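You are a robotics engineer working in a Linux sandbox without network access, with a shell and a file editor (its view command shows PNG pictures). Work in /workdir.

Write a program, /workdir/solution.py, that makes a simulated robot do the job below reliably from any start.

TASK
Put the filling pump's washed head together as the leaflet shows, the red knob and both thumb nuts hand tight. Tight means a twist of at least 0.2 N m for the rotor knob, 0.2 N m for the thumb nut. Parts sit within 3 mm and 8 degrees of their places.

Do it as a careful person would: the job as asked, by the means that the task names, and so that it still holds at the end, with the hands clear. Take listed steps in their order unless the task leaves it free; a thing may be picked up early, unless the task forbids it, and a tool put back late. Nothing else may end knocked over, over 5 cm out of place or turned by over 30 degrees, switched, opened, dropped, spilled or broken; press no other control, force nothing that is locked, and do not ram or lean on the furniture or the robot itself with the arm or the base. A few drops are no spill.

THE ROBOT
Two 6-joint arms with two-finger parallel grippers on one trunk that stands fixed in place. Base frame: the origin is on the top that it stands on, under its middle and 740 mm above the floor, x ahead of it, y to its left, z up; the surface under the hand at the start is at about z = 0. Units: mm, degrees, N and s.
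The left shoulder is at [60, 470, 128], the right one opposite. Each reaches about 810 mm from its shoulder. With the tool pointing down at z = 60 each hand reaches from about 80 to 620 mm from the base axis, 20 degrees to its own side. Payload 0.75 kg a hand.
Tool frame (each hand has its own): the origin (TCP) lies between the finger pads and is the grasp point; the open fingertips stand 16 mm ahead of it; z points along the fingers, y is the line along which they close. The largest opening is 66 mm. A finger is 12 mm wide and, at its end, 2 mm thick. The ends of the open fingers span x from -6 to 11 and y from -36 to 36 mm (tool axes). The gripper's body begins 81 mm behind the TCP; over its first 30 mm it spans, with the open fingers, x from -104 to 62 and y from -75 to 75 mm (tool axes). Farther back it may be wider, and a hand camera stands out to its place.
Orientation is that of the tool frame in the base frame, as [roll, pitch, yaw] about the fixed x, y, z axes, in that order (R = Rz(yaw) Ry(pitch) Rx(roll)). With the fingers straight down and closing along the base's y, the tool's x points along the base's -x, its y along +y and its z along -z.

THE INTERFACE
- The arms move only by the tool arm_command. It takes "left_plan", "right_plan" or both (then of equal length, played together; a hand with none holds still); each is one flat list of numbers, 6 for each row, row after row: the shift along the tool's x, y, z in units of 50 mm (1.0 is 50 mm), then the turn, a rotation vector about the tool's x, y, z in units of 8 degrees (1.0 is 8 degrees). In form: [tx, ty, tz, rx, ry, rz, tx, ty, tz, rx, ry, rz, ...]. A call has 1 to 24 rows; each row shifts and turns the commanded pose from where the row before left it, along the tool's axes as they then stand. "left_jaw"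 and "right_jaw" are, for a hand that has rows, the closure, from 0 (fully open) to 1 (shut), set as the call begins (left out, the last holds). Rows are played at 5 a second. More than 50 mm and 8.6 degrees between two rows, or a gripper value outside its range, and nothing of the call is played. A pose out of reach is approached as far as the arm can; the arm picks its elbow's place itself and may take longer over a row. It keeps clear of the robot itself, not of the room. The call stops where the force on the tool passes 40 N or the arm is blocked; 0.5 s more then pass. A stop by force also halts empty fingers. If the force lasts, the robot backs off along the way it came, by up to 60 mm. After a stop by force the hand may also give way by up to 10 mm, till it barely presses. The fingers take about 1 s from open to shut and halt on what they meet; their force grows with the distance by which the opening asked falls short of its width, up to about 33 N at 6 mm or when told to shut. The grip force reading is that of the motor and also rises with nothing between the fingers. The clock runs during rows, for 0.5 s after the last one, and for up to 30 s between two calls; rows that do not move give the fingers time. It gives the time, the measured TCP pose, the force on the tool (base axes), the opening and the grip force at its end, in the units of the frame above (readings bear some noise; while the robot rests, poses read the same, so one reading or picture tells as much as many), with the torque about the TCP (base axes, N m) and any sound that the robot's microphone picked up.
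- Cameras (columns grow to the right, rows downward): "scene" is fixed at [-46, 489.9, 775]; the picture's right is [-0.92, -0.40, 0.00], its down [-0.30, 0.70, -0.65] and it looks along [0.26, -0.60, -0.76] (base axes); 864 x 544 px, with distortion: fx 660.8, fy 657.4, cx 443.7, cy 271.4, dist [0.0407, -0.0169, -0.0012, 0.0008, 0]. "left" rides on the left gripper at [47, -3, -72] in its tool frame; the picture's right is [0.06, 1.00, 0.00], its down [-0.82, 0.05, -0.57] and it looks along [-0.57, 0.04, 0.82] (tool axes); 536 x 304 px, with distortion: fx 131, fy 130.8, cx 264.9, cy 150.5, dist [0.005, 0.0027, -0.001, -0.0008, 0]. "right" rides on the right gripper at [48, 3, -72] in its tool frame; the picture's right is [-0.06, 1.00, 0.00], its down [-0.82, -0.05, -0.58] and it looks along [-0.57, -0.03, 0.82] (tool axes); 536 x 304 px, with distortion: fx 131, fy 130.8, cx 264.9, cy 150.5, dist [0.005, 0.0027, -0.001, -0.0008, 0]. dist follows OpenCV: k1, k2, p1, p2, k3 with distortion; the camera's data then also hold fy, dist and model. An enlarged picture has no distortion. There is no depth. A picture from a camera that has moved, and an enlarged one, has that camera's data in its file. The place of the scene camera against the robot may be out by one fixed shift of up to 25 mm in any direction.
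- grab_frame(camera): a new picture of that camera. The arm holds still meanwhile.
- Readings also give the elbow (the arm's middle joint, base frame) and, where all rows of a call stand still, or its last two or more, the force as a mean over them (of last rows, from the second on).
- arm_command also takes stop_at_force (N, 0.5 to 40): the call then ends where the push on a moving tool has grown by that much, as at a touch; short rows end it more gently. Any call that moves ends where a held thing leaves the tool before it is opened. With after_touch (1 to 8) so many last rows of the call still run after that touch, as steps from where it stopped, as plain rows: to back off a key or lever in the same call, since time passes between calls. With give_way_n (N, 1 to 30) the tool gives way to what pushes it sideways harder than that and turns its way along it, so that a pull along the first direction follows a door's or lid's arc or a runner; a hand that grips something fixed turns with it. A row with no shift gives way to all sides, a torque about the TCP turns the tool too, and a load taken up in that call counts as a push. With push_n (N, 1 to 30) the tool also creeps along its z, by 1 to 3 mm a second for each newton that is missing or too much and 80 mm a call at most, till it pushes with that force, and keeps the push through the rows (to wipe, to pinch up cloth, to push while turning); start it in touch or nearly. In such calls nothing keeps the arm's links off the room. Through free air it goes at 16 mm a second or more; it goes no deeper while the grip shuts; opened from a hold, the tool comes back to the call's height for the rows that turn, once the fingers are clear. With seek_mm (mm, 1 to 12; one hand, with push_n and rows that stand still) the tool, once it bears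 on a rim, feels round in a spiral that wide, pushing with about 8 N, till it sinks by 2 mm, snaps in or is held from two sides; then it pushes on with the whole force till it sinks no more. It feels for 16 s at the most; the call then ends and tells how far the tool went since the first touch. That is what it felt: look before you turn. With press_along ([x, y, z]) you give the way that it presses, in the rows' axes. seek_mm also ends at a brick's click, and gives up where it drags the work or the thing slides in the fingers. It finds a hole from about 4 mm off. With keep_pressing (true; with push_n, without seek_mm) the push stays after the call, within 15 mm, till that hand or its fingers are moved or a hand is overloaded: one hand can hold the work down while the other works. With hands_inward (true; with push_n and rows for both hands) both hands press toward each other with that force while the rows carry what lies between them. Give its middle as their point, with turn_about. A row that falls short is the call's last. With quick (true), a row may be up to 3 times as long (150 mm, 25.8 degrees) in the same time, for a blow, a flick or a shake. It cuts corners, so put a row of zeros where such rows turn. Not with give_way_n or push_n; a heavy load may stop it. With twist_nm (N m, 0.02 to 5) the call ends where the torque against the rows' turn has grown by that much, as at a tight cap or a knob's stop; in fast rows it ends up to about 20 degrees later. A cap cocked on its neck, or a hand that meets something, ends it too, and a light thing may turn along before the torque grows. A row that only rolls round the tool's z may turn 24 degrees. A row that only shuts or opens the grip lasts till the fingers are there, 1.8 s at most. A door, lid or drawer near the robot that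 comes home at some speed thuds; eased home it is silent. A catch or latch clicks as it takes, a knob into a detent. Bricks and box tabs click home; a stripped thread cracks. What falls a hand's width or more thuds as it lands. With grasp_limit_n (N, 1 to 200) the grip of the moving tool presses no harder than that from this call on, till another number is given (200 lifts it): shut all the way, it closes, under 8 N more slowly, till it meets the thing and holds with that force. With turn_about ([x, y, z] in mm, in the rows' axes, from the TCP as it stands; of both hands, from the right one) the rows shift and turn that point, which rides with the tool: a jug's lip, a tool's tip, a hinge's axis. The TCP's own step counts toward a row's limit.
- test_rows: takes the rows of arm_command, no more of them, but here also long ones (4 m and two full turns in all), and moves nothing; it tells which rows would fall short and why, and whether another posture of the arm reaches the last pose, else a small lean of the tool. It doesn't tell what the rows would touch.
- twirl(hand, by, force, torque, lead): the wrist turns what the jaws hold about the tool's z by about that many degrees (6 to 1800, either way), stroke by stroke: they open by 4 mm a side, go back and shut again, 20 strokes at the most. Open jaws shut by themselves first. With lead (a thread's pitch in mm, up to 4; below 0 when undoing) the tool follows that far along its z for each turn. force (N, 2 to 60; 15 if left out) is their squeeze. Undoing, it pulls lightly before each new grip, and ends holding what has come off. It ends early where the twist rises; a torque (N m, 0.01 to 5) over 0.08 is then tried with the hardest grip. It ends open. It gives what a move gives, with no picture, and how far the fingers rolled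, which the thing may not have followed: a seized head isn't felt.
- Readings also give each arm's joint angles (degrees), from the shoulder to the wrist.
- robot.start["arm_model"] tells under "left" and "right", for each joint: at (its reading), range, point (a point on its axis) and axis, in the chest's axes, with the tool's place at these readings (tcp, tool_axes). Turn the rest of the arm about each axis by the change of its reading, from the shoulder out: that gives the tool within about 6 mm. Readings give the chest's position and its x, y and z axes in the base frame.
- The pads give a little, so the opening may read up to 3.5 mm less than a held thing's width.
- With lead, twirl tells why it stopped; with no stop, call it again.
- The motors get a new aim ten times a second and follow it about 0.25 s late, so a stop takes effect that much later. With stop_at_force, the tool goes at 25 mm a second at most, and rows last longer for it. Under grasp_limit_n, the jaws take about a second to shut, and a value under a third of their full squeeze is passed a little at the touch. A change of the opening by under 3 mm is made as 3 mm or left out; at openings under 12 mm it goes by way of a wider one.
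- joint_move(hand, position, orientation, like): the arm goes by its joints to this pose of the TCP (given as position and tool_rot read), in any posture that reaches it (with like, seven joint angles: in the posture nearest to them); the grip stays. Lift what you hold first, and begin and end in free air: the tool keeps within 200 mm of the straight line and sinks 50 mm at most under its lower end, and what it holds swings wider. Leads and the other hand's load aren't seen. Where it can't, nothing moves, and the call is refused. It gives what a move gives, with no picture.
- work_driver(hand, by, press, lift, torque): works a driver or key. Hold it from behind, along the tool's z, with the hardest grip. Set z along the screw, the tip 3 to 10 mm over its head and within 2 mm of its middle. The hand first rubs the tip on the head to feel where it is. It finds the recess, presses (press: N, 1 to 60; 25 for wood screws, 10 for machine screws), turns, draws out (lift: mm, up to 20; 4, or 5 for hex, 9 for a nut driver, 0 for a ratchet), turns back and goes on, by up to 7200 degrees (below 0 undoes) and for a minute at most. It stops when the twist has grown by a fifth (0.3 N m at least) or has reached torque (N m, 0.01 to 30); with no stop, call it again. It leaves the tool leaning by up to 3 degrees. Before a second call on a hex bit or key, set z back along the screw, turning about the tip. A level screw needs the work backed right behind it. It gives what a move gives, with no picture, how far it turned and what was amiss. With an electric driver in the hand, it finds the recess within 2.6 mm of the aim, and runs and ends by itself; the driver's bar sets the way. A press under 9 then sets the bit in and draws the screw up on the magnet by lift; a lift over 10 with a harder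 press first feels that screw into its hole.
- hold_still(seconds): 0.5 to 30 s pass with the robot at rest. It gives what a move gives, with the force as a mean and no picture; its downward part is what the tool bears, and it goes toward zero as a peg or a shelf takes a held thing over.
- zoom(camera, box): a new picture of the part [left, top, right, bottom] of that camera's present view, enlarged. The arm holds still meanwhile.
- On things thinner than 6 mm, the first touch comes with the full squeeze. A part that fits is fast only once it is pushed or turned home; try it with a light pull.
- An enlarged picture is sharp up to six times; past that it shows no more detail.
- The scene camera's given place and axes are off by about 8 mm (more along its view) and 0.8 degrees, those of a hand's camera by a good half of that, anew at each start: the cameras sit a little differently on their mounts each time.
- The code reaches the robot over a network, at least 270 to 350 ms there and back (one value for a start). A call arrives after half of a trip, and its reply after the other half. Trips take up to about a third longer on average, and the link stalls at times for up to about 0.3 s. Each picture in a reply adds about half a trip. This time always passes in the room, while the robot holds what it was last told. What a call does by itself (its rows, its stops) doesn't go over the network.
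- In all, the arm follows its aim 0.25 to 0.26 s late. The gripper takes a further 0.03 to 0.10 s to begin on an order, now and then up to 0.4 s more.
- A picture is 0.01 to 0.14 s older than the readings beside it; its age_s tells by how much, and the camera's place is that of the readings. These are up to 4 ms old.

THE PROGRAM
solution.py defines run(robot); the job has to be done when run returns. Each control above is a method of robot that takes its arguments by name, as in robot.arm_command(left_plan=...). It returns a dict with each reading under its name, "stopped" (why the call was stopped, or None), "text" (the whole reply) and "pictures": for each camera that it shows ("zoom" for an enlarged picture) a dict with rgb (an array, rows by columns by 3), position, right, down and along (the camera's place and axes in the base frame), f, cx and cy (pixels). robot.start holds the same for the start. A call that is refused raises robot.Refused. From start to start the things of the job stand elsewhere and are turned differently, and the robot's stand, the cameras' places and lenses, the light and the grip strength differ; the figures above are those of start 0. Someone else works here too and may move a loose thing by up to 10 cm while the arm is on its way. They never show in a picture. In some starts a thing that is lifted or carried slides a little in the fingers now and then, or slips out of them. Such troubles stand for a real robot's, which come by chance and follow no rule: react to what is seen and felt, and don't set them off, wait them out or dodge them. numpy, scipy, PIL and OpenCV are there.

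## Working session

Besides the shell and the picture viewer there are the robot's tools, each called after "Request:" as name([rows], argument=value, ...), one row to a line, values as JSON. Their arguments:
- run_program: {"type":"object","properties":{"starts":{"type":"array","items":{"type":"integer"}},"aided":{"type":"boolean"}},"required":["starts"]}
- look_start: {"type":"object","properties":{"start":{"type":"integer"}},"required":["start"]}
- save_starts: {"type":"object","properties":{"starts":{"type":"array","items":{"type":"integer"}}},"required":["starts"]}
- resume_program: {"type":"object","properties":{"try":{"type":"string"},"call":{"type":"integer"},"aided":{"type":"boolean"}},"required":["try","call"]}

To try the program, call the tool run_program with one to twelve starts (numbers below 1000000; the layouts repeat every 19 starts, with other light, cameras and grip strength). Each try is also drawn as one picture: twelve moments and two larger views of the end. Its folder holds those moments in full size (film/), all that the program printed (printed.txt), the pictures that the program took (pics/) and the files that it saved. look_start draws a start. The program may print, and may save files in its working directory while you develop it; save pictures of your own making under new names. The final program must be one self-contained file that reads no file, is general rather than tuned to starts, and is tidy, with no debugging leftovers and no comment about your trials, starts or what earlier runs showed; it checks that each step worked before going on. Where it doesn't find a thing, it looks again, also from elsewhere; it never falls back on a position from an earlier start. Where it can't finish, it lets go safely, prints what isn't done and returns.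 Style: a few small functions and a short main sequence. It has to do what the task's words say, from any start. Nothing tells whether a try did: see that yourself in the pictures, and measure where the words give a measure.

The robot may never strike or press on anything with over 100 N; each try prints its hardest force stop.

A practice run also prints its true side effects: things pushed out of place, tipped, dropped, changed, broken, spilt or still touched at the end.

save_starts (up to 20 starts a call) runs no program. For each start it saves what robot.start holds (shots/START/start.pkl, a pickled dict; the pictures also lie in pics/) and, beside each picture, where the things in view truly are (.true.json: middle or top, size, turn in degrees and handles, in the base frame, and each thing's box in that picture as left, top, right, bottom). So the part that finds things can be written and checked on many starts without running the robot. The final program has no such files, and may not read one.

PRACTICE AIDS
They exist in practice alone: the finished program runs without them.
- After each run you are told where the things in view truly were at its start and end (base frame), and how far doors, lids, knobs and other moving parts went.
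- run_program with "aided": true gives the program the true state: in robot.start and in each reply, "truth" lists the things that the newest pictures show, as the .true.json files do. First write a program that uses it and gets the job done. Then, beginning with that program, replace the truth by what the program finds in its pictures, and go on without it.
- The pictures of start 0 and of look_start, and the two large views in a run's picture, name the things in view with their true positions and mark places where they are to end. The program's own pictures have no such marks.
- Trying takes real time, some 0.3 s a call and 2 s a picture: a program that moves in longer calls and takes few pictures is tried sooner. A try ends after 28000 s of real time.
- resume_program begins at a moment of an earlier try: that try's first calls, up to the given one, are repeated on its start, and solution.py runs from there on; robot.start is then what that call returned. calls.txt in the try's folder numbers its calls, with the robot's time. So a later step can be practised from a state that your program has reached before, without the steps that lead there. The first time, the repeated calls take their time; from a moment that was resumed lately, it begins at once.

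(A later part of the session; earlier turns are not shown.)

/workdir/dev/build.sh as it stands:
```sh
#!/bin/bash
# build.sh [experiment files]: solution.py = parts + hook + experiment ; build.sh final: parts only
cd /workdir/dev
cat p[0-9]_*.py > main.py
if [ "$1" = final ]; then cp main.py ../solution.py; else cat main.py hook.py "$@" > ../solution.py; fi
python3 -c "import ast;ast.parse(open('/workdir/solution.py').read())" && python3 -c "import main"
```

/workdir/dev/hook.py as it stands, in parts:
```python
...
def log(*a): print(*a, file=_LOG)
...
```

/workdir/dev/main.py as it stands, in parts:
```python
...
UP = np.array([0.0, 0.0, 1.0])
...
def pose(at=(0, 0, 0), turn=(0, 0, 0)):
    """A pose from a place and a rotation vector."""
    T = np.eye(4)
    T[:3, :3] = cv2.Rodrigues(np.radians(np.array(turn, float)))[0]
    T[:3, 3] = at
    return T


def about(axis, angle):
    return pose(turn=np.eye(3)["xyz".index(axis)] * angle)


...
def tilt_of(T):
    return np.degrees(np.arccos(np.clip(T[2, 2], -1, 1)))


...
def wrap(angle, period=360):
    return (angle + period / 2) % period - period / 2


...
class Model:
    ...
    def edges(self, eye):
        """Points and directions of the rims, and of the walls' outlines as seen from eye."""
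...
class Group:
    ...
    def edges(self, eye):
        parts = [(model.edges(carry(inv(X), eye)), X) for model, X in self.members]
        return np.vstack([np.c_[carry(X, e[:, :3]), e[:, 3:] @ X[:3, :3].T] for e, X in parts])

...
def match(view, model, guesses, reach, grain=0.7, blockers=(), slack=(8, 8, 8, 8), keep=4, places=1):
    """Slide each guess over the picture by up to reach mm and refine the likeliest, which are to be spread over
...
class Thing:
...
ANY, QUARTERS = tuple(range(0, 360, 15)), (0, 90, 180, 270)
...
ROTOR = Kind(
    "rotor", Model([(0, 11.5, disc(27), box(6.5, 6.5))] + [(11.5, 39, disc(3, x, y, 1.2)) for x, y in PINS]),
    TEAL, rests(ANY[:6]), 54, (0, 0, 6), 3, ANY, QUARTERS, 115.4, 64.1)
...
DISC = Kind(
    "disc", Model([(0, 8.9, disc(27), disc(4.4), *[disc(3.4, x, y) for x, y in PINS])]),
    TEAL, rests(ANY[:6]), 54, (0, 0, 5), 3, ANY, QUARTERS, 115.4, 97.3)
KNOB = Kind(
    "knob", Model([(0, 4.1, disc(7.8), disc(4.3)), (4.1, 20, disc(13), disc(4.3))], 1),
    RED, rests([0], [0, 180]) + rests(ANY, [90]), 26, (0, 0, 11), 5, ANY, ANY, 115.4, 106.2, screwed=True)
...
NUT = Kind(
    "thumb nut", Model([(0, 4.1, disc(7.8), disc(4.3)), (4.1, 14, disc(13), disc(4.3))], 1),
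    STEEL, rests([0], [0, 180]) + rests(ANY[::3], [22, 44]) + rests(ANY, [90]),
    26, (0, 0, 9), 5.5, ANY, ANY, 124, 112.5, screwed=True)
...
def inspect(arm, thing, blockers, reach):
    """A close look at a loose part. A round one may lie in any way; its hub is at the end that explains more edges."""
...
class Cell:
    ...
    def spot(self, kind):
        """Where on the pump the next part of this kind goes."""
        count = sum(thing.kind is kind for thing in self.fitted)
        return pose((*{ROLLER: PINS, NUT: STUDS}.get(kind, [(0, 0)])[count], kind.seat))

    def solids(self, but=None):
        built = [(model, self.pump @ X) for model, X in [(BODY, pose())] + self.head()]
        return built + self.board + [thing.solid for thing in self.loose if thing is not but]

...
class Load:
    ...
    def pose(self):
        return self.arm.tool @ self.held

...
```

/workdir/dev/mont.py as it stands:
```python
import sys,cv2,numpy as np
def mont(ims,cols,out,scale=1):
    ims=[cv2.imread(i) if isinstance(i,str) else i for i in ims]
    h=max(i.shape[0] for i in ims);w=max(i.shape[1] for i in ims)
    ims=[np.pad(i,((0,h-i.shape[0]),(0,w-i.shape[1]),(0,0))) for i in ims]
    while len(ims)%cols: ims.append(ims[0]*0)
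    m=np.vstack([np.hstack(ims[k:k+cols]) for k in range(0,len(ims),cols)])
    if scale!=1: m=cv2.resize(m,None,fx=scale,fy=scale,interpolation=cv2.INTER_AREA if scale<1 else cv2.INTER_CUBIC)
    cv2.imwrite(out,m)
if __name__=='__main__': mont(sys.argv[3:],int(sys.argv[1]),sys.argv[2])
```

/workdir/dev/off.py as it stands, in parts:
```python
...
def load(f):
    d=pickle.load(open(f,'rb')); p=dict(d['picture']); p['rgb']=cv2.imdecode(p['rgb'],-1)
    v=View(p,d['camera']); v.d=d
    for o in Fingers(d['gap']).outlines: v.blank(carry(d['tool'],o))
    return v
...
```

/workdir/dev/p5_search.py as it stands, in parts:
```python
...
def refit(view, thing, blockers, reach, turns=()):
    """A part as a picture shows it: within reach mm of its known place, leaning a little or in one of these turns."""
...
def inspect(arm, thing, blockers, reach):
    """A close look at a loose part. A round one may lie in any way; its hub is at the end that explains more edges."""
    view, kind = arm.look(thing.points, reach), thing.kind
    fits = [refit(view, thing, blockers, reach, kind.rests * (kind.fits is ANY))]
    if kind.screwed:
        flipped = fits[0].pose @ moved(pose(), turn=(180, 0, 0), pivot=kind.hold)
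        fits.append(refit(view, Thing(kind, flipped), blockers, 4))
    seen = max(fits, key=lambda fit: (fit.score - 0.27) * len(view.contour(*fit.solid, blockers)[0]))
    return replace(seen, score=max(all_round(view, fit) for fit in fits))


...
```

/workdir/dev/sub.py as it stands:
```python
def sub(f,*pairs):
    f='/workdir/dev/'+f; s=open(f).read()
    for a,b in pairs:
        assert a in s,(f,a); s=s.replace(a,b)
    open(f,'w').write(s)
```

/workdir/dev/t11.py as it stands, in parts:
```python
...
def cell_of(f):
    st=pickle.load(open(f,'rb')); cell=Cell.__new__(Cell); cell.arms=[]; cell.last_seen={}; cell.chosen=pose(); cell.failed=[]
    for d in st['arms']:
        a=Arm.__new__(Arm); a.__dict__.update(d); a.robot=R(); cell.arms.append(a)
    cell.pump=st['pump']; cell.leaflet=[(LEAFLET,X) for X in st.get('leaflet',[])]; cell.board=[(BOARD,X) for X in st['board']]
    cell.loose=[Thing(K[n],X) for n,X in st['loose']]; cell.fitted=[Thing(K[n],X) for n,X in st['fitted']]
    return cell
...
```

```bash
cd /workdir/runs/039_start110; grep -E "=====|CHECK |ROTOR|lined|lowered|SOUGHT|TROUBLE|pick|plan " log.txt | sed -E 's/ +/ /g' | cut -c1-120 | awk '/===== rotor/{p=1} /===== disc/{p=0} p' | head -50; echo ......; awk '/===== disc/{p=1} /===== knob/{p=0} p' log.txt | grep -v "^  #" | sed -E 's/ +/ /g' | cut -c1-110 | tail -42; python3 - <<'EOF'
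import cv2,numpy as np
ims=[cv2.imread(f'v{n:03}.jpg') for n in (94,95,96,97,99,100,101,111,113)]
print([i.shape for i in ims])
ims=[cv2.resize(i,(536,304)) for i in ims]
cv2.imwrite('/tmp/m.png',np.vstack([np.hstack(ims[k:k+3]) for k in (0,3,6)]))
EOF
```

```text
===== rotor 200.0
 plan left 10 0.6 final
 v49 ROTOR 0.79 n424 at [333.4 223.6 24.6] tilt 12.9 yaw 13.0
 plan left 10 -0.4 final
 pick [333.4 223.6 24.6] 13 truth None
 v50 ROTOR 0.71 n398 at [334.5 223.5 58. ] tilt 12.9 yaw 13.3
 v51 ROTOR 0.73 n401 at [187.9 -58.2 145.1] tilt 0.2 yaw -81.9
 v53 ROTOR 0.73 n396 at [187.1 -58.6 137.3] tilt 0.1 yaw -81.6
 lined [-0.4 0. 53.6] turn [-0. 0.1 0.3]
 lowered True [1.1 0.2 1.1] turn [-0. -0.3 -0. ]
 v56 ROTOR 0.75 n372 at [187.9 -59.1 84.2] tilt 0.2 yaw 98.1
 CHECK rotor (array([-0.6, -0.4, 0.6]), np.float64(0.75), np.float64(0.2))
===== roller 252.3
 plan left 0 0.0 final
 plan left 0 -1.0 final
 pick [148.8 185.4 16.1] 0 truth None
 lined [-0. -0.3 30. ] turn [-0.1 0.4 -0.1]
 lowered True [-0. 0.2 0.6] turn [ 0.2 -0.4 0. ]
 CHECK roller (array([-0. , -0.1, 1.4]), np.float64(0.84), np.float64(0.2))
===== roller 290.7
 plan right 10 0.7 final
 plan right 10 -0.3 final
 pick [140.5 107. 18.2] 0 truth None
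 lined [ 0.5 -0.1 33.4] turn [ 0. -0.2 -0.1]
 lowered True [-0.4 -0.5 0.5] turn [-0.2 0.1 0.2]
 CHECK roller (array([ 0.4, -0.3, 1.6]), np.float64(0.69), np.float64(0.2))
===== roller 344.4
 plan left 0 6.0 [236.4 4.8 62.6]
 plan left 0 5.0 [236.4 4.8 62.6]
 pick [246.6 190.9 16.1] 0 truth None
 plan right 10 0.9 final
 plan right 10 -0.0 final
 pick [236.8 6.9 72.7] 0 truth None
 lined [-0.7 0.3 29.8] turn [ 0. 0.2 -0.1]
 lowered True [-1.2 -0.5 1.3] turn [-0.2 0.6 0.2]
 CHECK roller (array([ 0.5, -0.9, 1.7]), np.float64(0.68), np.float64(0.4))
===== roller 429.0
 plan left 50 11.7 [236.2 5.2 62.7]
 plan left 60 11.9 [236.2 5.2 62.7]
 plan left 60 7.8 [236.2 5.2 62.7]
 pick [233.8 273.9 8.4] 89 truth None
 plan right 10 0.7 final
 plan right 10 -0.3 final
 pick [237.3 6.7 72.8] 0 truth None
 lined [-0.6 -0.1 32.4] turn [0.1 0.1 0. ]
 lowered True [-0.1 0.2 1.4] turn [0.3 0. 0.1]
 CHECK roller (array([-0.2, 0.7, 1.8]), np.float64(0.68), np.float64(0.5))
......
 v206 Group 0.60 n369 at [187.8 -58.9 93.6] tilt 0.1 yaw 98.3
 pump right [ 0.1 -0.3 -0. ] -0.0 z 0.3
 v207 DISC 0.27 n149 at [188.9 -62.8 89.2] tilt 8.3 yaw 100.8
 v208 Group 0.55 n448 at [187.7 -57.9 93.6] tilt 0.1 yaw 98.8
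 pump right [ 1. -0. 0.] 0.4 z 0.3
 v209 DISC 0.32 n203 at [183.3 -60.4 93.6] tilt 22.1 yaw 97.1
 CHECK disc None
 plan left 10 1.2 final
 v210 DISC 0.11 n244 at [325.1 109.3 18.1] tilt 8.6 yaw 40.9
 TROUBLE the disc isn't where it was
 v211 Group 0.59 n360 at [188. -58.6 93.6] tilt 0.1 yaw 98.2
 pump right [-0.8 -0.2 -0. ] -0.6 z 0.3
 v212 DISC 0.22 n206 at [189.9 -66.2 95.1] tilt 3.5 yaw 101.0
 v213 Group 0.55 n451 at [187.5 -58.1 93.6] tilt 0.1 yaw 98.6
 pump right [ 0.6 0.4 -0. ] 0.5 z 0.3
 v214 DISC 0.32 n175 at [185.8 -60.9 92.5] tilt 12.5 yaw 97.5
 CHECK disc None
 v216 DISC 0.86 n266 at [373.9 180. 3.2] tilt 0.2 yaw 12.7
 INSP disc [373.8 179.6 2.1] 0.79 1 -> [373.9 180. 3.2] 0.86 0
 plan left 0 0.7 final
 v217 DISC 0.88 n255 at [374.6 178.9 4.5] tilt 0.1 yaw 12.7
 INSP disc [373.9 180. 4.6] 0.84 0 -> [374.6 178.9 4.5] 0.88 0
 plan left 0 -0.3 final
 pick [374.6 178.9 4.5] 0 truth None
 v218 DISC 0.80 n226 at [377.2 176.4 42.4] tilt 0.5 yaw 12.7
 held [-0.5 -0.4 0.7] [-0.1 0.2 0.1] 52.4
 v219 DISC 0.74 n225 at [186.3 -56.6 132.3] tilt 0.3 yaw -81.2
 held [-0.5 -0.5 0.7] [-0.1 -0.1 0.1] 52.4
 v220 Group 0.67 n372 at [187.3 -59.2 93.6] tilt 0.1 yaw 98.1
 pump left [-1.1 0.4 0. ] -0.6 z 0.3
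 v221 DISC 0.76 n224 at [185.9 -59.8 129.8] tilt 0.5 yaw -82.3
 held [-0.5 -0.4 0.7] [-0.1 -0.1 0.1] 52.4
 v222 Group 0.67 n326 at [187.3 -59.5 93.6] tilt 0.1 yaw 98.0
 pump left [-0.4 0.1 0. ] -0.0 z 0.3
 lined [ 0.3 -0.3 23.2] turn [-0.2 0. 0.1]
 lowered True [-0.3 0. 0.1] turn [-0. 0.1 0. ]
 v223 Group 0.67 n404 at [187.5 -59.3 93.6] tilt 0.2 yaw 98.1
 pump left [ 0.2 -0.2 0. ] 0.0 z 0.3
 v224 DISC 0.85 n227 at [186.9 -59. 101.7] tilt 1.3 yaw 97.9
 CHECK disc (array([ 0.3, 0.5, -0.4]), np.float64(0.85), np.float64(1.3))
 FITTED disc 1629.2
CHECKPOINT 6 call 1140 t 1629.2
[(306, 536, 3), (306, 536, 3), (306, 536, 3), (306, 536, 3), (306, 536, 3), (306, 536, 3), (306, 536, 3), (306, 536, 3), (306, 536, 3)]
```

View /tmp/m.png

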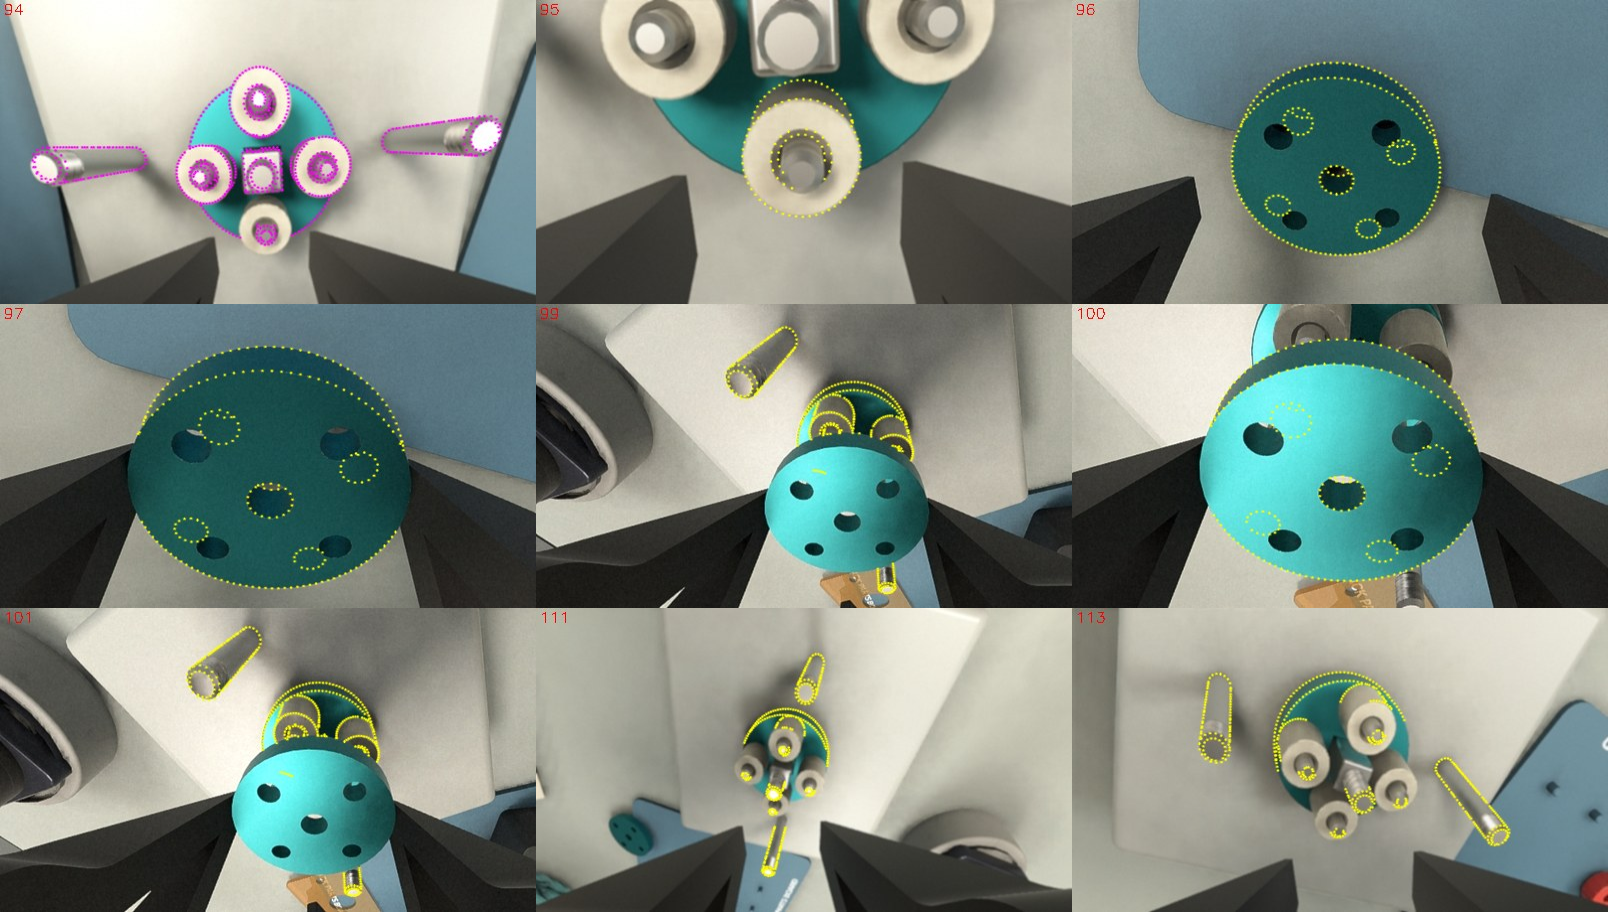

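```bash
cd /workdir/dev; cat off.py | head -30; cat > /tmp/ed.py <<'EOF'
import sys; sys.path.insert(0,'/workdir/dev')
from sub import sub
sub('p5_search.py',('''    """A close look at a loose part. A round one may lie in any way; its hub is at the end that explains more edges."""
''','''    """A close look at a loose part. From afar, a hub or a ring of holes is easily mistaken, so all ways are tried."""
'''),
('''        fits.append(refit(view, Thing(kind, flipped), blockers, 4))
''','''        fits.append(refit(view, Thing(kind, flipped), blockers, 4))
    if kind.fits is QUARTERS:
        fits.append(refit(view, fits[0], blockers, 4, [fits[0].pose @ about("z", yaw) for yaw in range(-42, 43, 7)]))
'''))
EOF
python3 /tmp/ed.py; ./build.sh; awk '/===== cover/{p=1} /===== thumb/{p=0} p' ../runs/039_start96/log.txt | grep -v "^  #" | sed -E 's/ +/ /g' | cut -c1-110 | head -48
```

```text
import sys,pickle,glob,time,json; sys.path.insert(0,'/workdir/dev')
from main import *
import main
from mont import mont
np.set_printoptions(suppress=True, linewidth=220, precision=1)
NAMES={'pump rotor':ROTOR,'pump roller':ROLLER,'rotor disc':DISC,'rotor knob':KNOB,'tube track':TRACK,'pump cover':COVER,'thumb nut':NUT}
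def load(f):
    d=pickle.load(open(f,'rb')); p=dict(d['picture']); p['rgb']=cv2.imdecode(p['rgb'],-1)
    v=View(p,d['camera']); v.d=d
    for o in Fingers(d['gap']).outlines: v.blank(carry(d['tool'],o))
    return v
def truth(s): return json.load(open(f'/workdir/shots/{s%19}/pics/000_scene.true.json'))['things']
def draw(v,items,s=1):
    im=cv2.resize(v.rgb[:,:,::-1],None,fx=s,fy=s,interpolation=cv2.INTER_CUBIC)
    for model,X in items:
        for u in v.contour(model,X)[1]: cv2.circle(im,tuple((((u+.5)*s-.5)*16).astype(int).tolist()),9,(0,255,255),-1,cv2.LINE_AA,4)
    return im
def tguesses(t):
    k=NAMES[t['name']]; c=np.array(t['centre']); base=pose(c,UP*t['yaw'])@pose(-k.model.middle)
    if t['tilt']<2: return [base]
    if t['tilt']>80: return [pose(c,UP*a)@about('x',90)@pose(-k.model.middle) for a in range(0,360,15)]
    return [moved(base,turn=t['tilt']*np.array([np.cos(a),np.sin(a),0]),pivot=c) for a in np.arange(12)*np.pi/6]
===== cover 838.9
 plan right 20 3.2 final
 v137 Group 0.51 n997 at [148.1 38.7 94.3] tilt 0.1 yaw 98.6
 pump right [1.1 0.7 0. ] 0.3 z -0.0
 v138 Group 0.47 n843 at [147.9 38.4 94.3] tilt 0.2 yaw 98.5
 pump right [-0.3 0.2 -0. ] -0.1 z -0.0
 plan right 20 3.2 final
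 v139 COVER 0.80 n383 at [ 190.6 -137.2 17.7] tilt 0.6 yaw -73.0
 INSP cover [ 190.6 -139.1 16.1] 0.83 2 -> [ 190.6 -137.2 17.7] 0.8 1
 plan right 20 2.2 final
 pick [ 190.6 -137.2 17.7] 1 truth None
 v140 COVER 0.78 n317 at [ 191. -135.4 56. ] tilt 0.8 yaw -73.5
 held [-0.1 0.2 1.6] [-0.3 -0.1 -0.1] 34.9
 v141 COVER 0.74 n317 at [159.8 40.9 147.9] tilt 0.5 yaw 98.7
 held [0. 0.1 1.7] [-0.1 -0.1 -0.2] 34.9
 v142 Group 0.43 n151 at [148. 38. 94.3] tilt 0.1 yaw 98.5
 pump right [-0.4 0. -0. ] -0.0 z -0.0
 v143 COVER 0.72 n318 at [161.7 40.1 140.9] tilt 0.4 yaw 98.3
 held [0. 0.1 1.7] [-0.1 -0.1 -0.2] 34.9
 v144 Group 0.47 n201 at [147.5 37.7 94.3] tilt 0.1 yaw 98.5
 pump right [-0.2 0.6 -0. ] -0.0 z -0.0
 lined [ 0.4 -0.5 20.9] turn [-0. -0.2 -0.2]
 lowered False [1.2 1.2 7.8] turn [-0.1 -0.5 0.1]
 SOUGHT [0.5 2.4 5.2] turn [-0.6 -1.8 -3.7]
 lowered False [ 0.9 -0.9 4.5] turn [ 0.1 -1. 0.1]
 v145 COVER 0.34 n359 at [151.7 34.4 144.7] tilt 11.9 yaw 98.0
 v145 COVER 0.79 n343 at [157.9 39.3 162.3] tilt 21.9 yaw 98.1
 held [0. 0.6 1.1] [-21.8 0.2 -0.5] 34.9
 v146 Group 0.48 n135 at [147.5 37.9 94.3] tilt 0.1 yaw 98.5
 pump right [ 0.2 -0. 0. ] 0.0 z -0.0
 v147 COVER 0.74 n345 at [163. 38.6 146.4] tilt 0.6 yaw 98.3
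 held [0. 0.7 1.1] [-21.7 0.1 -0.5] 34.9
 v148 Group 0.41 n161 at [147.4 37.6 94.3] tilt 0.1 yaw 98.5
 pump right [-0.3 0.1 -0. ] 0.0 z -0.1
 lined [-0.6 -0.2 17.7] turn [0.1 0.3 0.1]
 lowered False [ 0.1 0.9 10.5] turn [-0.2 -0.4 -0. ]
 SOUGHT [-0.6 1.9 4. ] turn [ 0.2 0.1 -0.5]
 lowered False [-0.4 1.6 3.8] turn [-0. -0. -0.2]
 v149 COVER 0.26 n320 at [164.1 38.3 154.1] tilt 9.8 yaw 99.4
 v149 COVER 0.41 n261 at [162.7 39.6 160.9] tilt 21.1 yaw 99.8
 held [-0.9 -2.5 4. ] [-42.8 0.6 0.8] 34.9
 v150 Group 0.42 n507 at [147.4 37.9 94.3] tilt 0.1 yaw 98.5
 pump right [0.2 0. 0.1] -0.0 z 0.0
 TROUBLE the cover has slipped in the fingers
 GIVE UP 34.9
 v151 COVER 0.71 n280 at [ 194.4 -134.8 36.5] tilt 0.5 yaw -74.7
 held [-0.2 0.4 1.4] [-42.2 -0.3 -0.5] 34.9
 v152 Group 0.67 n340 at [149.2 38.9 94.3] tilt 0.1 yaw 98.1
```

```bash
cd /workdir/dev; cat > t15.py <<'EOF'
import sys,re
from off import *
class A:
    def __init__(s,v): s.v=v
    def look(s,*a): return s.v
rng=np.random.default_rng(1); k=int(sys.argv[1]); n=bad=0; t0=time.time()
for d in sorted(glob.glob('/workdir/runs/03[79]_start*')+glob.glob('/workdir/runs/028_start*'))[k::2]:
    L=open(d+'/log.txt').read().split('\n'); done=set()
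    for i,l in enumerate(L):
        m=re.match(r'\s+v(\d+) (DISC|ROTOR) ([\d.]+) n\d+ at \[(.*)\] tilt ([\d.]+) yaw (\S+)',l)
        if m and 'INSP' in L[i+1] and float(m[3])>.55 and (m[2],'plan' in L[i+2]) not in done:
            done.add((m[2],'plan' in L[i+2]))
            kind=dict(DISC=DISC,ROTOR=ROTOR)[m[2]]; v=load(f'{d}/v{int(m[1]):03}.pkl'); c=np.array(m[4].split(),float); out=[]
            for e in (0,rng.uniform(15,45),-rng.uniform(15,45)):
                X=pose(c,UP*(float(m[6])+e))@pose(-kind.model.middle)
                s=inspect(A(v),Thing(kind,X),[],8); out.append((wrap(np.degrees(np.arctan2(s.pose[1,0],s.pose[0,0]))-float(m[6]),90),s.score))
            n+=1
            if max(abs(o[0]) for o in out)>2: bad+=1; print(d[-12:],m[1],m[2],m[3],'tilt',m[5],np.round(out,2).tolist(),flush=True)
print(n,bad,(time.time()-t0)/n/3)
EOF
(timeout 550 python3 t15.py 0 > /tmp/o0.txt 2>&1 &) ; timeout 550 python3 t15.py 1 > /tmp/o1.txt 2>&1; sleep 15; cat /tmp/o0.txt /tmp/o1.txt | cut -c1-150
```

```text
/028_start67 63 ROTOR 0.66 tilt 0.1 [[-0.01, 0.66], [12.85, 0.4], [11.97, 0.4]]
/037_start73 29 ROTOR 0.77 tilt 0.3 [[-0.03, 0.77], [-0.03, 0.76], [-3.53, 0.42]]
72 2 0.20043198929892647
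/028_start70 28 ROTOR 0.68 tilt 9.8 [[-0.04, 0.68], [-17.39, 0.37], [-14.36, 0.38]]
039_start110 23 DISC 0.67 tilt 12.8 [[20.82, 0.89], [20.82, 0.89], [20.82, 0.89]]
039_start110 96 DISC 0.68 tilt 12.6 [[20.38, 0.89], [20.39, 0.89], [20.38, 0.89]]
/039_start97 33 DISC 0.57 tilt 0.8 [[-0.01, 0.57], [-2.3, 0.56], [0.01, 0.57]]
/039_start99 51 ROTOR 0.78 tilt 12.6 [[-0.03, 0.79], [-0.04, 0.78], [4.78, 0.31]]
71 5 0.20190642473283507
```

```bash
cd /workdir/dev; cat > t16.py <<'EOF'
import re,glob,collections,numpy as np
S=collections.defaultdict(list)
for d in sorted(glob.glob('/workdir/runs/03[79]_start*')+glob.glob('/workdir/runs/028_start*')):
    L=[l for l in open(d+'/log.txt').read().split('\n') if not l.startswith('  #')]
    for i,l in enumerate(L[:-2]):
        m=re.match(r'\s+v(\d+) (\w+) ([\d.]+) n(\d+)',l)
        if m:
            nx=L[i+1].split()[0] if L[i+1].split() else ''
            if nx=='INSP' and 'plan' not in L[i+2]: nx='scan'
            if nx=='CHECK' and 'None' in L[i+1]: continue
            if nx in('held','CHECK','regrip','pump','INSP'): S[(nx,m[2])].append((float(m[3]),d[-3:].strip('t')+':'+m[1]))
for k,v in sorted(S.items()):
    v.sort(); print(k,len(v),'med',v[len(v)//2][0],v[:4])
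EOF
python3 t16.py; cd ../runs; for f in 039_start*/log.txt; do awk '/===== (knob|thumb)/{p=1} /===== (track|rotor|roller|disc|cover)/{p=0} p&&/lowered|SOUGHT|CHECK |TROUBLE/{printf "%s; ", $0} END{print ""}' $f | sed -E 's/ +/ /g; s/turn \[[^]]*\]//g; s/array//g; s/np.float64//g; s/thumb nut|knob//g; s/[()]//g; s/lowered //g; s/CHECK/C/g' | cut -c1-400; done; grep -h -A2 -E "TWIST" 039_start*/log.txt >/dev/null; for f in 039_start*/log.txt; do grep -B1 "FITTED \(knob\|thumb\)" $f | grep pump | sed -E 's/ +/ /g; s/ z.*//' | tr '\n' ';'; echo; done
```

```text
('CHECK', 'COVER') 36 med 0.72 [(0.61, '110:263'), (0.62, '81:151'), (0.63, '72:143'), (0.63, '96:165')]
('CHECK', 'DISC') 36 med 0.85 [(0.78, '97:108'), (0.8, '105:109'), (0.81, '70:98'), (0.83, '73:107')]
('CHECK', 'KNOB') 36 med 0.7 [(0.6, '103:106'), (0.6, '70:106'), (0.61, '56:121'), (0.63, '113:118')]
('CHECK', 'NUT') 72 med 0.65 [(0.58, '110:273'), (0.59, '71:158'), (0.59, '72:190'), (0.6, '68:175')]
('CHECK', 'ROLLER') 144 med 0.74 [(0.55, '56:83'), (0.59, '100:101'), (0.59, '78:91'), (0.61, '75:83')]
('CHECK', 'ROTOR') 36 med 0.77 [(0.63, '70:55'), (0.66, '69:66'), (0.68, '97:65'), (0.69, '78:56')]
('CHECK', 'TRACK') 36 med 0.77 [(0.72, '79:127'), (0.72, '98:133'), (0.73, '69:138'), (0.73, '72:133')]
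('INSP', 'COVER') 38 med 0.76 [(0.65, '73:137'), (0.66, '81:144'), (0.67, '110:256'), (0.67, '79:130')]
('INSP', 'DISC') 38 med 0.88 [(0.68, '110:96'), (0.78, '70:91'), (0.8, '81:108'), (0.82, '74:95')]
('INSP', 'KNOB') 36 med 0.49 [(0.44, '113:103'), (0.44, '82:114'), (0.45, '97:109'), (0.45, '98:105')]
('INSP', 'NUT') 90 med 0.47 [(0.37, '105:170'), (0.38, '82:171'), (0.39, '100:169'), (0.39, '71:168')]
('INSP', 'ROLLER') 151 med 0.77 [(0.38, '73:88'), (0.42, '101:93'), (0.49, '99:89'), (0.51, '80:84')]
('INSP', 'ROTOR') 42 med 0.75 [(0.63, '70:48'), (0.66, '67:63'), (0.69, '72:53'), (0.71, '67:64')]
('INSP', 'TRACK') 36 med 0.77 [(0.64, '96:129'), (0.67, '77:125'), (0.74, '63:132'), (0.74, '75:132')]
('held', 'COVER') 118 med 0.75 [(0.37, '73:141'), (0.41, '96:149'), (0.56, '56:145'), (0.57, '56:147')]
('held', 'DISC') 156 med 0.74 [(0.52, '110:138'), (0.52, '110:144'), (0.53, '110:142'), (0.53, '110:146')]
('held', 'KNOB') 145 med 0.76 [(0.59, '82:115'), (0.6, '69:111'), (0.62, '82:116'), (0.63, '69:112')]
('held', 'NUT') 253 med 0.64 [(0.5, '70:154'), (0.52, '99:148'), (0.54, '110:270'), (0.54, '63:172')]
('held', 'ROLLER') 528 med 0.63 [(0.49, '64:87'), (0.51, '105:92'), (0.51, '70:68'), (0.51, '76:79')]
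('held', 'ROTOR') 109 med 0.74 [(0.58, '70:52'), (0.61, '70:49'), (0.61, '70:50'), (0.66, '69:61')]
('held', 'TRACK') 110 med 0.78 [(0.67, '100:132'), (0.68, '103:120'), (0.68, '77:126'), (0.69, '103:122')]
('pump', 'Group') 1507 med 0.57 [(0.0, '77:132'), (0.2, '56:148'), (0.33, '76:134'), (0.35, '76:138')]
('regrip', 'KNOB') 203 med 0.66 [(0.54, '110:240'), (0.54, '110:242'), (0.57, '72:118'), (0.57, '76:132')]
('regrip', 'NUT') 432 med 0.63 [(0.54, '101:165'), (0.54, '76:169'), (0.54, '76:173'), (0.54, '76:175')]
 True [-0.1 -0.4 7.3] ; C  [ 0.3, -0.3, 7.2], 0.77, 0.1; True [-0.2 0.1 8.4] ; C  [0.1, 0.1, 7.2], 0.69, 1.7; True [-0.7 -1.2 7.7] ; C  [-0.6, -1.3, 7.6], 0.64, 0.4; 
 True [0.4 0.1 6.6] ; C  [0.2, 0. , 6.4], 0.73, 0.1; True [-0.3 -0.4 7.7] ; C  [0.2, 0.4, 7.5], 0.62, 0.8; True [-1.1 -0.6 7.6] ; C  [-0.3, -0.7, 7.6], 0.66, 1.5; 
 True [ 0. -0.2 5.9] ; C  [-0. , -0.1, 6.3], 0.6, 1.0; True [0.7 0.3 7.8] ; C  [-0. , 0.6, 6.7], 0.69, 2.2; TROUBLE stopped in row 14 left hand: the held thing left the tool; the commanded pose is now the measured one; True [-0.1 -0.9 8.1] ; C  [-0.6, -0.5, 7.3], 0.61, 0.9; 
 True [ 0.5 -0.1 6.2] ; C  [0.2, 0.2, 6.3], 0.73, 0.5; True [-0.5 -0.6 9.7] ; C  [-0.5, 0.1, 6.6], 0.64, 1.8; True [-0.8 0.8 7.6] ; C  [-0.8, 1. , 6.9], 0.68, 1.9; 
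 True [ 0. -0. 7.2] ; C  [-0.3, -0.3, 7.5], 0.66, 0.9; True [ 0. -0.1 6.4] ; C  [-0.1, 0.2, 6.2], 0.67, 0.8; True [-0.4 0.7 7.7] ; C  [-1.2, -0.2, 7.4], 0.68, 0.8; 
 True [-0.4 0.2 6.5] ; C  [-0. , -0.1, 6.5], 0.66, 0.6; True [-0.6 -0.3 8.1] ; C  [-0.2, -0.3, 6.8], 0.58, 1.8; True [-0.2 -1. 7.4] ; C  [ 1.4, -0.9, 6.2], 0.71, 1.1; 
 True [-0. 0.4 6. ] ; C  [-0.3, 0.3, 6. ], 0.63, 1.2; True [-0.4 0.1 7.3] ; C  [0.3, 0.4, 7.5], 0.7, 1.7; True [ 0. -0.6 7.3] ; C  [ 0.2, -0.7, 6.9], 0.65, 1.3; 
 True [ 1. -1. 6.6] ; C  [0.7, 1.1, 6.6], 0.78, 0.2; True [-0.1 0.2 7.7] ; C  [0.5, 0.3, 6.8], 0.65, 2.1; True [-0.5 -0.1 8.5] ; C  [-0.3, -1.1, 6.8], 0.67, 1.6; 
 True [-0.1 -0.3 6.7] ; C  [-0.1, -0.3, 6.8], 0.7, 0.6; True [-0. -1.1 7.2] ; C  [ 0. , -0.9, 7.2], 0.66, 1.6; True [-1.7 -0.1 8.1] ; C  [-1.5, -0.2, 8.1], 0.69, 0.7; 
 True [ 0.3 -0.1 6.8] ; C  [ 0.3, -0.3, 7. ], 0.69, 0.5; True [0. 0.6 9. ] ; C  [-0.7, -0.7, 6.8], 0.72, 1.4; True [-0.7 -0.5 8.5] ; C  [ 0.7, -0.2, 7.5], 0.6, 1.1; 
 True [0.4 0.4 7.2] ; C  [0.5, 0.1, 7.5], 0.7, 0.2; True [ 0.2 -0.3 7.6] ; C  [-1.3, 0.3, 5.6], 0.63, 1.7; True [-0.7 0.1 7.9] ; C  [-0.8, -0.1, 7.5], 0.67, 0.3; 
 True [-0.3 -0.6 7. ] ; C  [-0.5, 0.1, 7.2], 0.68, 0.4; True [-0.5 -0.2 7.7] ; C  [-0.6, -0. , 7.1], 0.6, 3.3; True [1.4 0.5 6.9] ; C  [ 0.9, -0.5, 6.5], 0.67, 1.6; 
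 pump right [ 0. 0.4 -0. ] -0.3; pump right [ 0.1 -0.3 -0. ] -0.3; pump left [-1.6 -0.5 0. ] 0.9;
 pump left [-0.1 -0.2 -0. ] -0.2; pump right [ 0.8 1.1 -0. ] 0.2; pump left [-0.2 -0.4 0. ] 0.7;
 pump left [ 0. 0. -0.] 0.1; pump left [ 0.1 0.8 -0. ] 0.1; pump left [-0.2 0.4 -0. ] -0.0;
 pump right [ 0.5 0.3 -0. ] 0.1; pump right [ 0.6 -0.7 -0. ] 0.1; pump left [-0.5 -0.4 0. ] -0.2;
 pump right [-0.2 1.9 -0. ] 0.8; pump right [ 0.2 1.9 -0. ] 0.2; pump left [-2. -1. 0.] 0.0;
 pump right [ 0.5 -0.5 -0. ] 0.3; pump left [ 1.5 0.2 -0. ] -1.0; pump right [ 0.1 0.1 -0. ] 0.1;
 pump left [-0.9 0.3 -0. ] 0.1; pump left [ 0.7 1.1 -0. ] -0.4; pump left [ 0.1 0.1 -0. ] 0.1;
 pump right [-0.2 0.4 -0. ] -0.9; pump right [-0.3 -1.2 -0. ] 0.3; pump left [ 0.4 -1.2 0. ] 0.3;
 pump left [ 0.3 -0.2 -0. ] 0.2; pump left [ 0.7 -0.9 -0. ] -1.0; pump left [-0.7 0.1 0. ] -0.2;
 pump right [ 0.5 -0.2 -0. ] 1.4; pump right [ 0.2 0.1 -0. ] -0.0; pump left [ 0.1 -0.5 -0. ] -0.2;
 pump right [ 1. 0.5 -0. ] 0.5; pump right [-2. 0.3 -0. ] 0.4; pump left [-0.6 -0.3 -0. ] 0.0;
 pump right [-1.2 0.6 -0. ] 0.5; pump right [-1. 1.3 -0. ] -0.0; pump right [-0.5 0.4 0. ] 0.5;
```

```bash
cd /workdir/dev; cat > t17.py <<'EOF'
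import re
from t11 import *
class A:
    def __init__(s,v): s.v=v
    def look(s,*a): return s.v
for d in sorted(glob.glob('/workdir/runs/0[23]*_start*')):
    try: L=[l for l in open(d+'/log.txt').read().split('\n') if not l.startswith('  #')]
    except OSError: continue
    ck=None
    for i,l in enumerate(L):
        m=re.match(r'CHECKPOINT (\S+)',l)
        if m: ck=m[1]
        if re.match(r'\s+CHECK (thumb nut|knob) None',l) and ck:
            kind=KNOB if 'knob' in l else NUT
            m=re.match(r'\s+v(\d+) \w+ ([\d.]+)',L[i-1])
            try: v=load(f'{d}/v{int(m[1]):03}.pkl'); cell=cell_of(f'{d}/ck_{ck}.pkl')
            except Exception as e: continue
            cell.loose=[t for t in cell.loose if t.kind is not kind]
            try: meant=Thing(kind,cell.pump@cell.spot(kind)@pose(UP*(kind.entry-kind.seat)/2))
            except IndexError: continue
            s=inspect(A(v),meant,cell.solids(),8)
            print(d[-11:],kind.name,m[1],m[2],'->',round(s.score,2),s.middle-meant.middle,round(tilt_of(s.pose)),flush=True)
EOF
timeout 500 python3 t17.py
```

```text
021_start19 thumb nut 146 0.24 -> 0.25 [-2.4 -3.2  1.5] 29
021_start19 thumb nut 169 0.19 -> 0.21 [4.5 7.5 1.8] 65
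021_start19 thumb nut 178 0.18 -> 0.25 [0.4 4.6 8.9] 66
021_start19 thumb nut 185 0.18 -> 0.27 [-4.6  2.3 -4.3] 65
021_start19 thumb nut 190 0.17 -> 0.23 [-4.3  2.6 -4.2] 65
021_start19 thumb nut 194 0.18 -> 0.22 [ -6.6  12.  -10.2] 74
021_start19 thumb nut 198 0.19 -> 0.25 [1.2 5.4 9.7] 63
021_start19 thumb nut 202 0.18 -> 0.23 [4.5 6.8 3.6] 66
021_start23 thumb nut 131 0.20 -> 0.23 [-1.9  2.8 -1.9] 64
021_start23 thumb nut 137 0.19 -> 0.27 [-6.1  4.8 -4.4] 64
021_start23 thumb nut 144 0.20 -> 0.23 [-5.5 -2.3 11.5] 118
021_start23 thumb nut 151 0.19 -> 0.24 [-6.4  4.3 -2.7] 64
021_start23 thumb nut 157 0.18 -> 0.23 [-7.8  0.7  0.6] 63
021_start23 thumb nut 162 0.20 -> 0.26 [-6.   4.2 -5.2] 66
021_start23 thumb nut 171 0.20 -> 0.23 [-5.5  1.9 -7.7] 65
021_start26 thumb nut 149 0.16 -> 0.17 [-3.   4.2  4.5] 115
021_start26 thumb nut 155 0.19 -> 0.18 [ 1.4 -0.4  4.5] 48
021_start26 thumb nut 161 0.16 -> 0.2 [3.3 0.9 1.1] 47
021_start26 thumb nut 167 0.15 -> 0.17 [1.6 3.3 7.5] 115
021_start26 thumb nut 173 0.18 -> 0.18 [2.6 0.7 0.6] 48
021_start26 thumb nut 179 0.18 -> 0.17 [-1.4 -0.2  9.7] 119
021_start26 thumb nut 185 0.17 -> 0.2 [ 2.3  1.4 -1.8] 47
026_start38 thumb nut 167 0.26 -> 0.25 [-1.7 -2.6 -3. ] 16
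026_start38 thumb nut 171 0.23 -> 0.26 [-3.7 -3.4  2.1] 43
026_start38 thumb nut 242 0.23 -> 0.23 [0.5 6.8 3. ] 66
026_start38 thumb nut 294 0.22 -> 0.21 [1.  6.9 2.2] 66
026_start38 thumb nut 348 0.23 -> 0.25 [-0.6  6.6  3.4] 66
026_start38 thumb nut 399 0.23 -> 0.25 [-1.   0.2  0.9] 22
026_start38 thumb nut 449 0.22 -> 0.26 [-1.6  7.2 -6.1] 80
026_start38 thumb nut 454 0.20 -> 0.26 [ 0.9  1.9 -2.8] 23
026_start38 thumb nut 460 0.23 -> 0.24 [5.  5.  3.2] 73
026_start44 thumb nut 166 0.23 -> 0.3 [-6.1  5.9  0.2] 90
026_start46 knob 104 0.16 -> 0.22 [8.1 2.2 0.5] 93
026_start46 knob 109 0.20 -> 0.2 [ 7.7 -1.3 -8.3] 82
027_start56 knob 123 0.21 -> 0.24 [-6.6  8.8 -5.5] 95
027_start56 knob 149 0.23 -> 0.27 [ 8.2 -5.1 -3.8] 91
027_start56 knob 174 0.21 -> 0.27 [ 5.6 -7.9  1.5] 89
027_start56 knob 199 0.21 -> 0.28 [-9.7  1.6 -1.5] 88
027_start56 knob 224 0.24 -> 0.27 [ 5.6 -7.8  1.5] 89
027_start56 knob 251 0.24 -> 0.26 [-9.4  5.1 -1.4] 90
027_start56 knob 276 0.22 -> 0.25 [ 4.  -7.7 -2.4] 88
028_start62 thumb nut 168 0.20 -> 0.35 [-9.9  1.3 -4.6] 65
037_start72 thumb nut 172 0.21 -> 0.19 [ 1.4 -4.2  0.3] 43
037_start72 thumb nut 176 0.24 -> 0.24 [ 2.5 -4.   0.4] 42
037_start76 thumb nut 158 0.21 -> 0.21 [-1.5 -2.8 -0.3] 27
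037_start81 thumb nut 156 0.17 -> 0.21 [-3.3 -3.1  1.3] 26
```

```bash
cd /workdir/dev; ./build.sh final; mkdir -p bak40; cp p[0-9]_*.py bak40/; cd ..; awk 'length>120' solution.py; python3 -m pyflakes solution.py 2>/dev/null; grep -n -i -E "open\(|pickle|truth|log\(|trial|start [0-9]|run [0-9]" solution.py; diff <(cat dev/bak38/p[0-9]_*.py) solution.py | grep -c '^[<>]'; wc -l solution.py
```

```text
227:        self.tone = cv2.GaussianBlur(np.log(self.rgb.astype(np.float32) + 30), (0, 0), 0.8)
47
1408 solution.py
```

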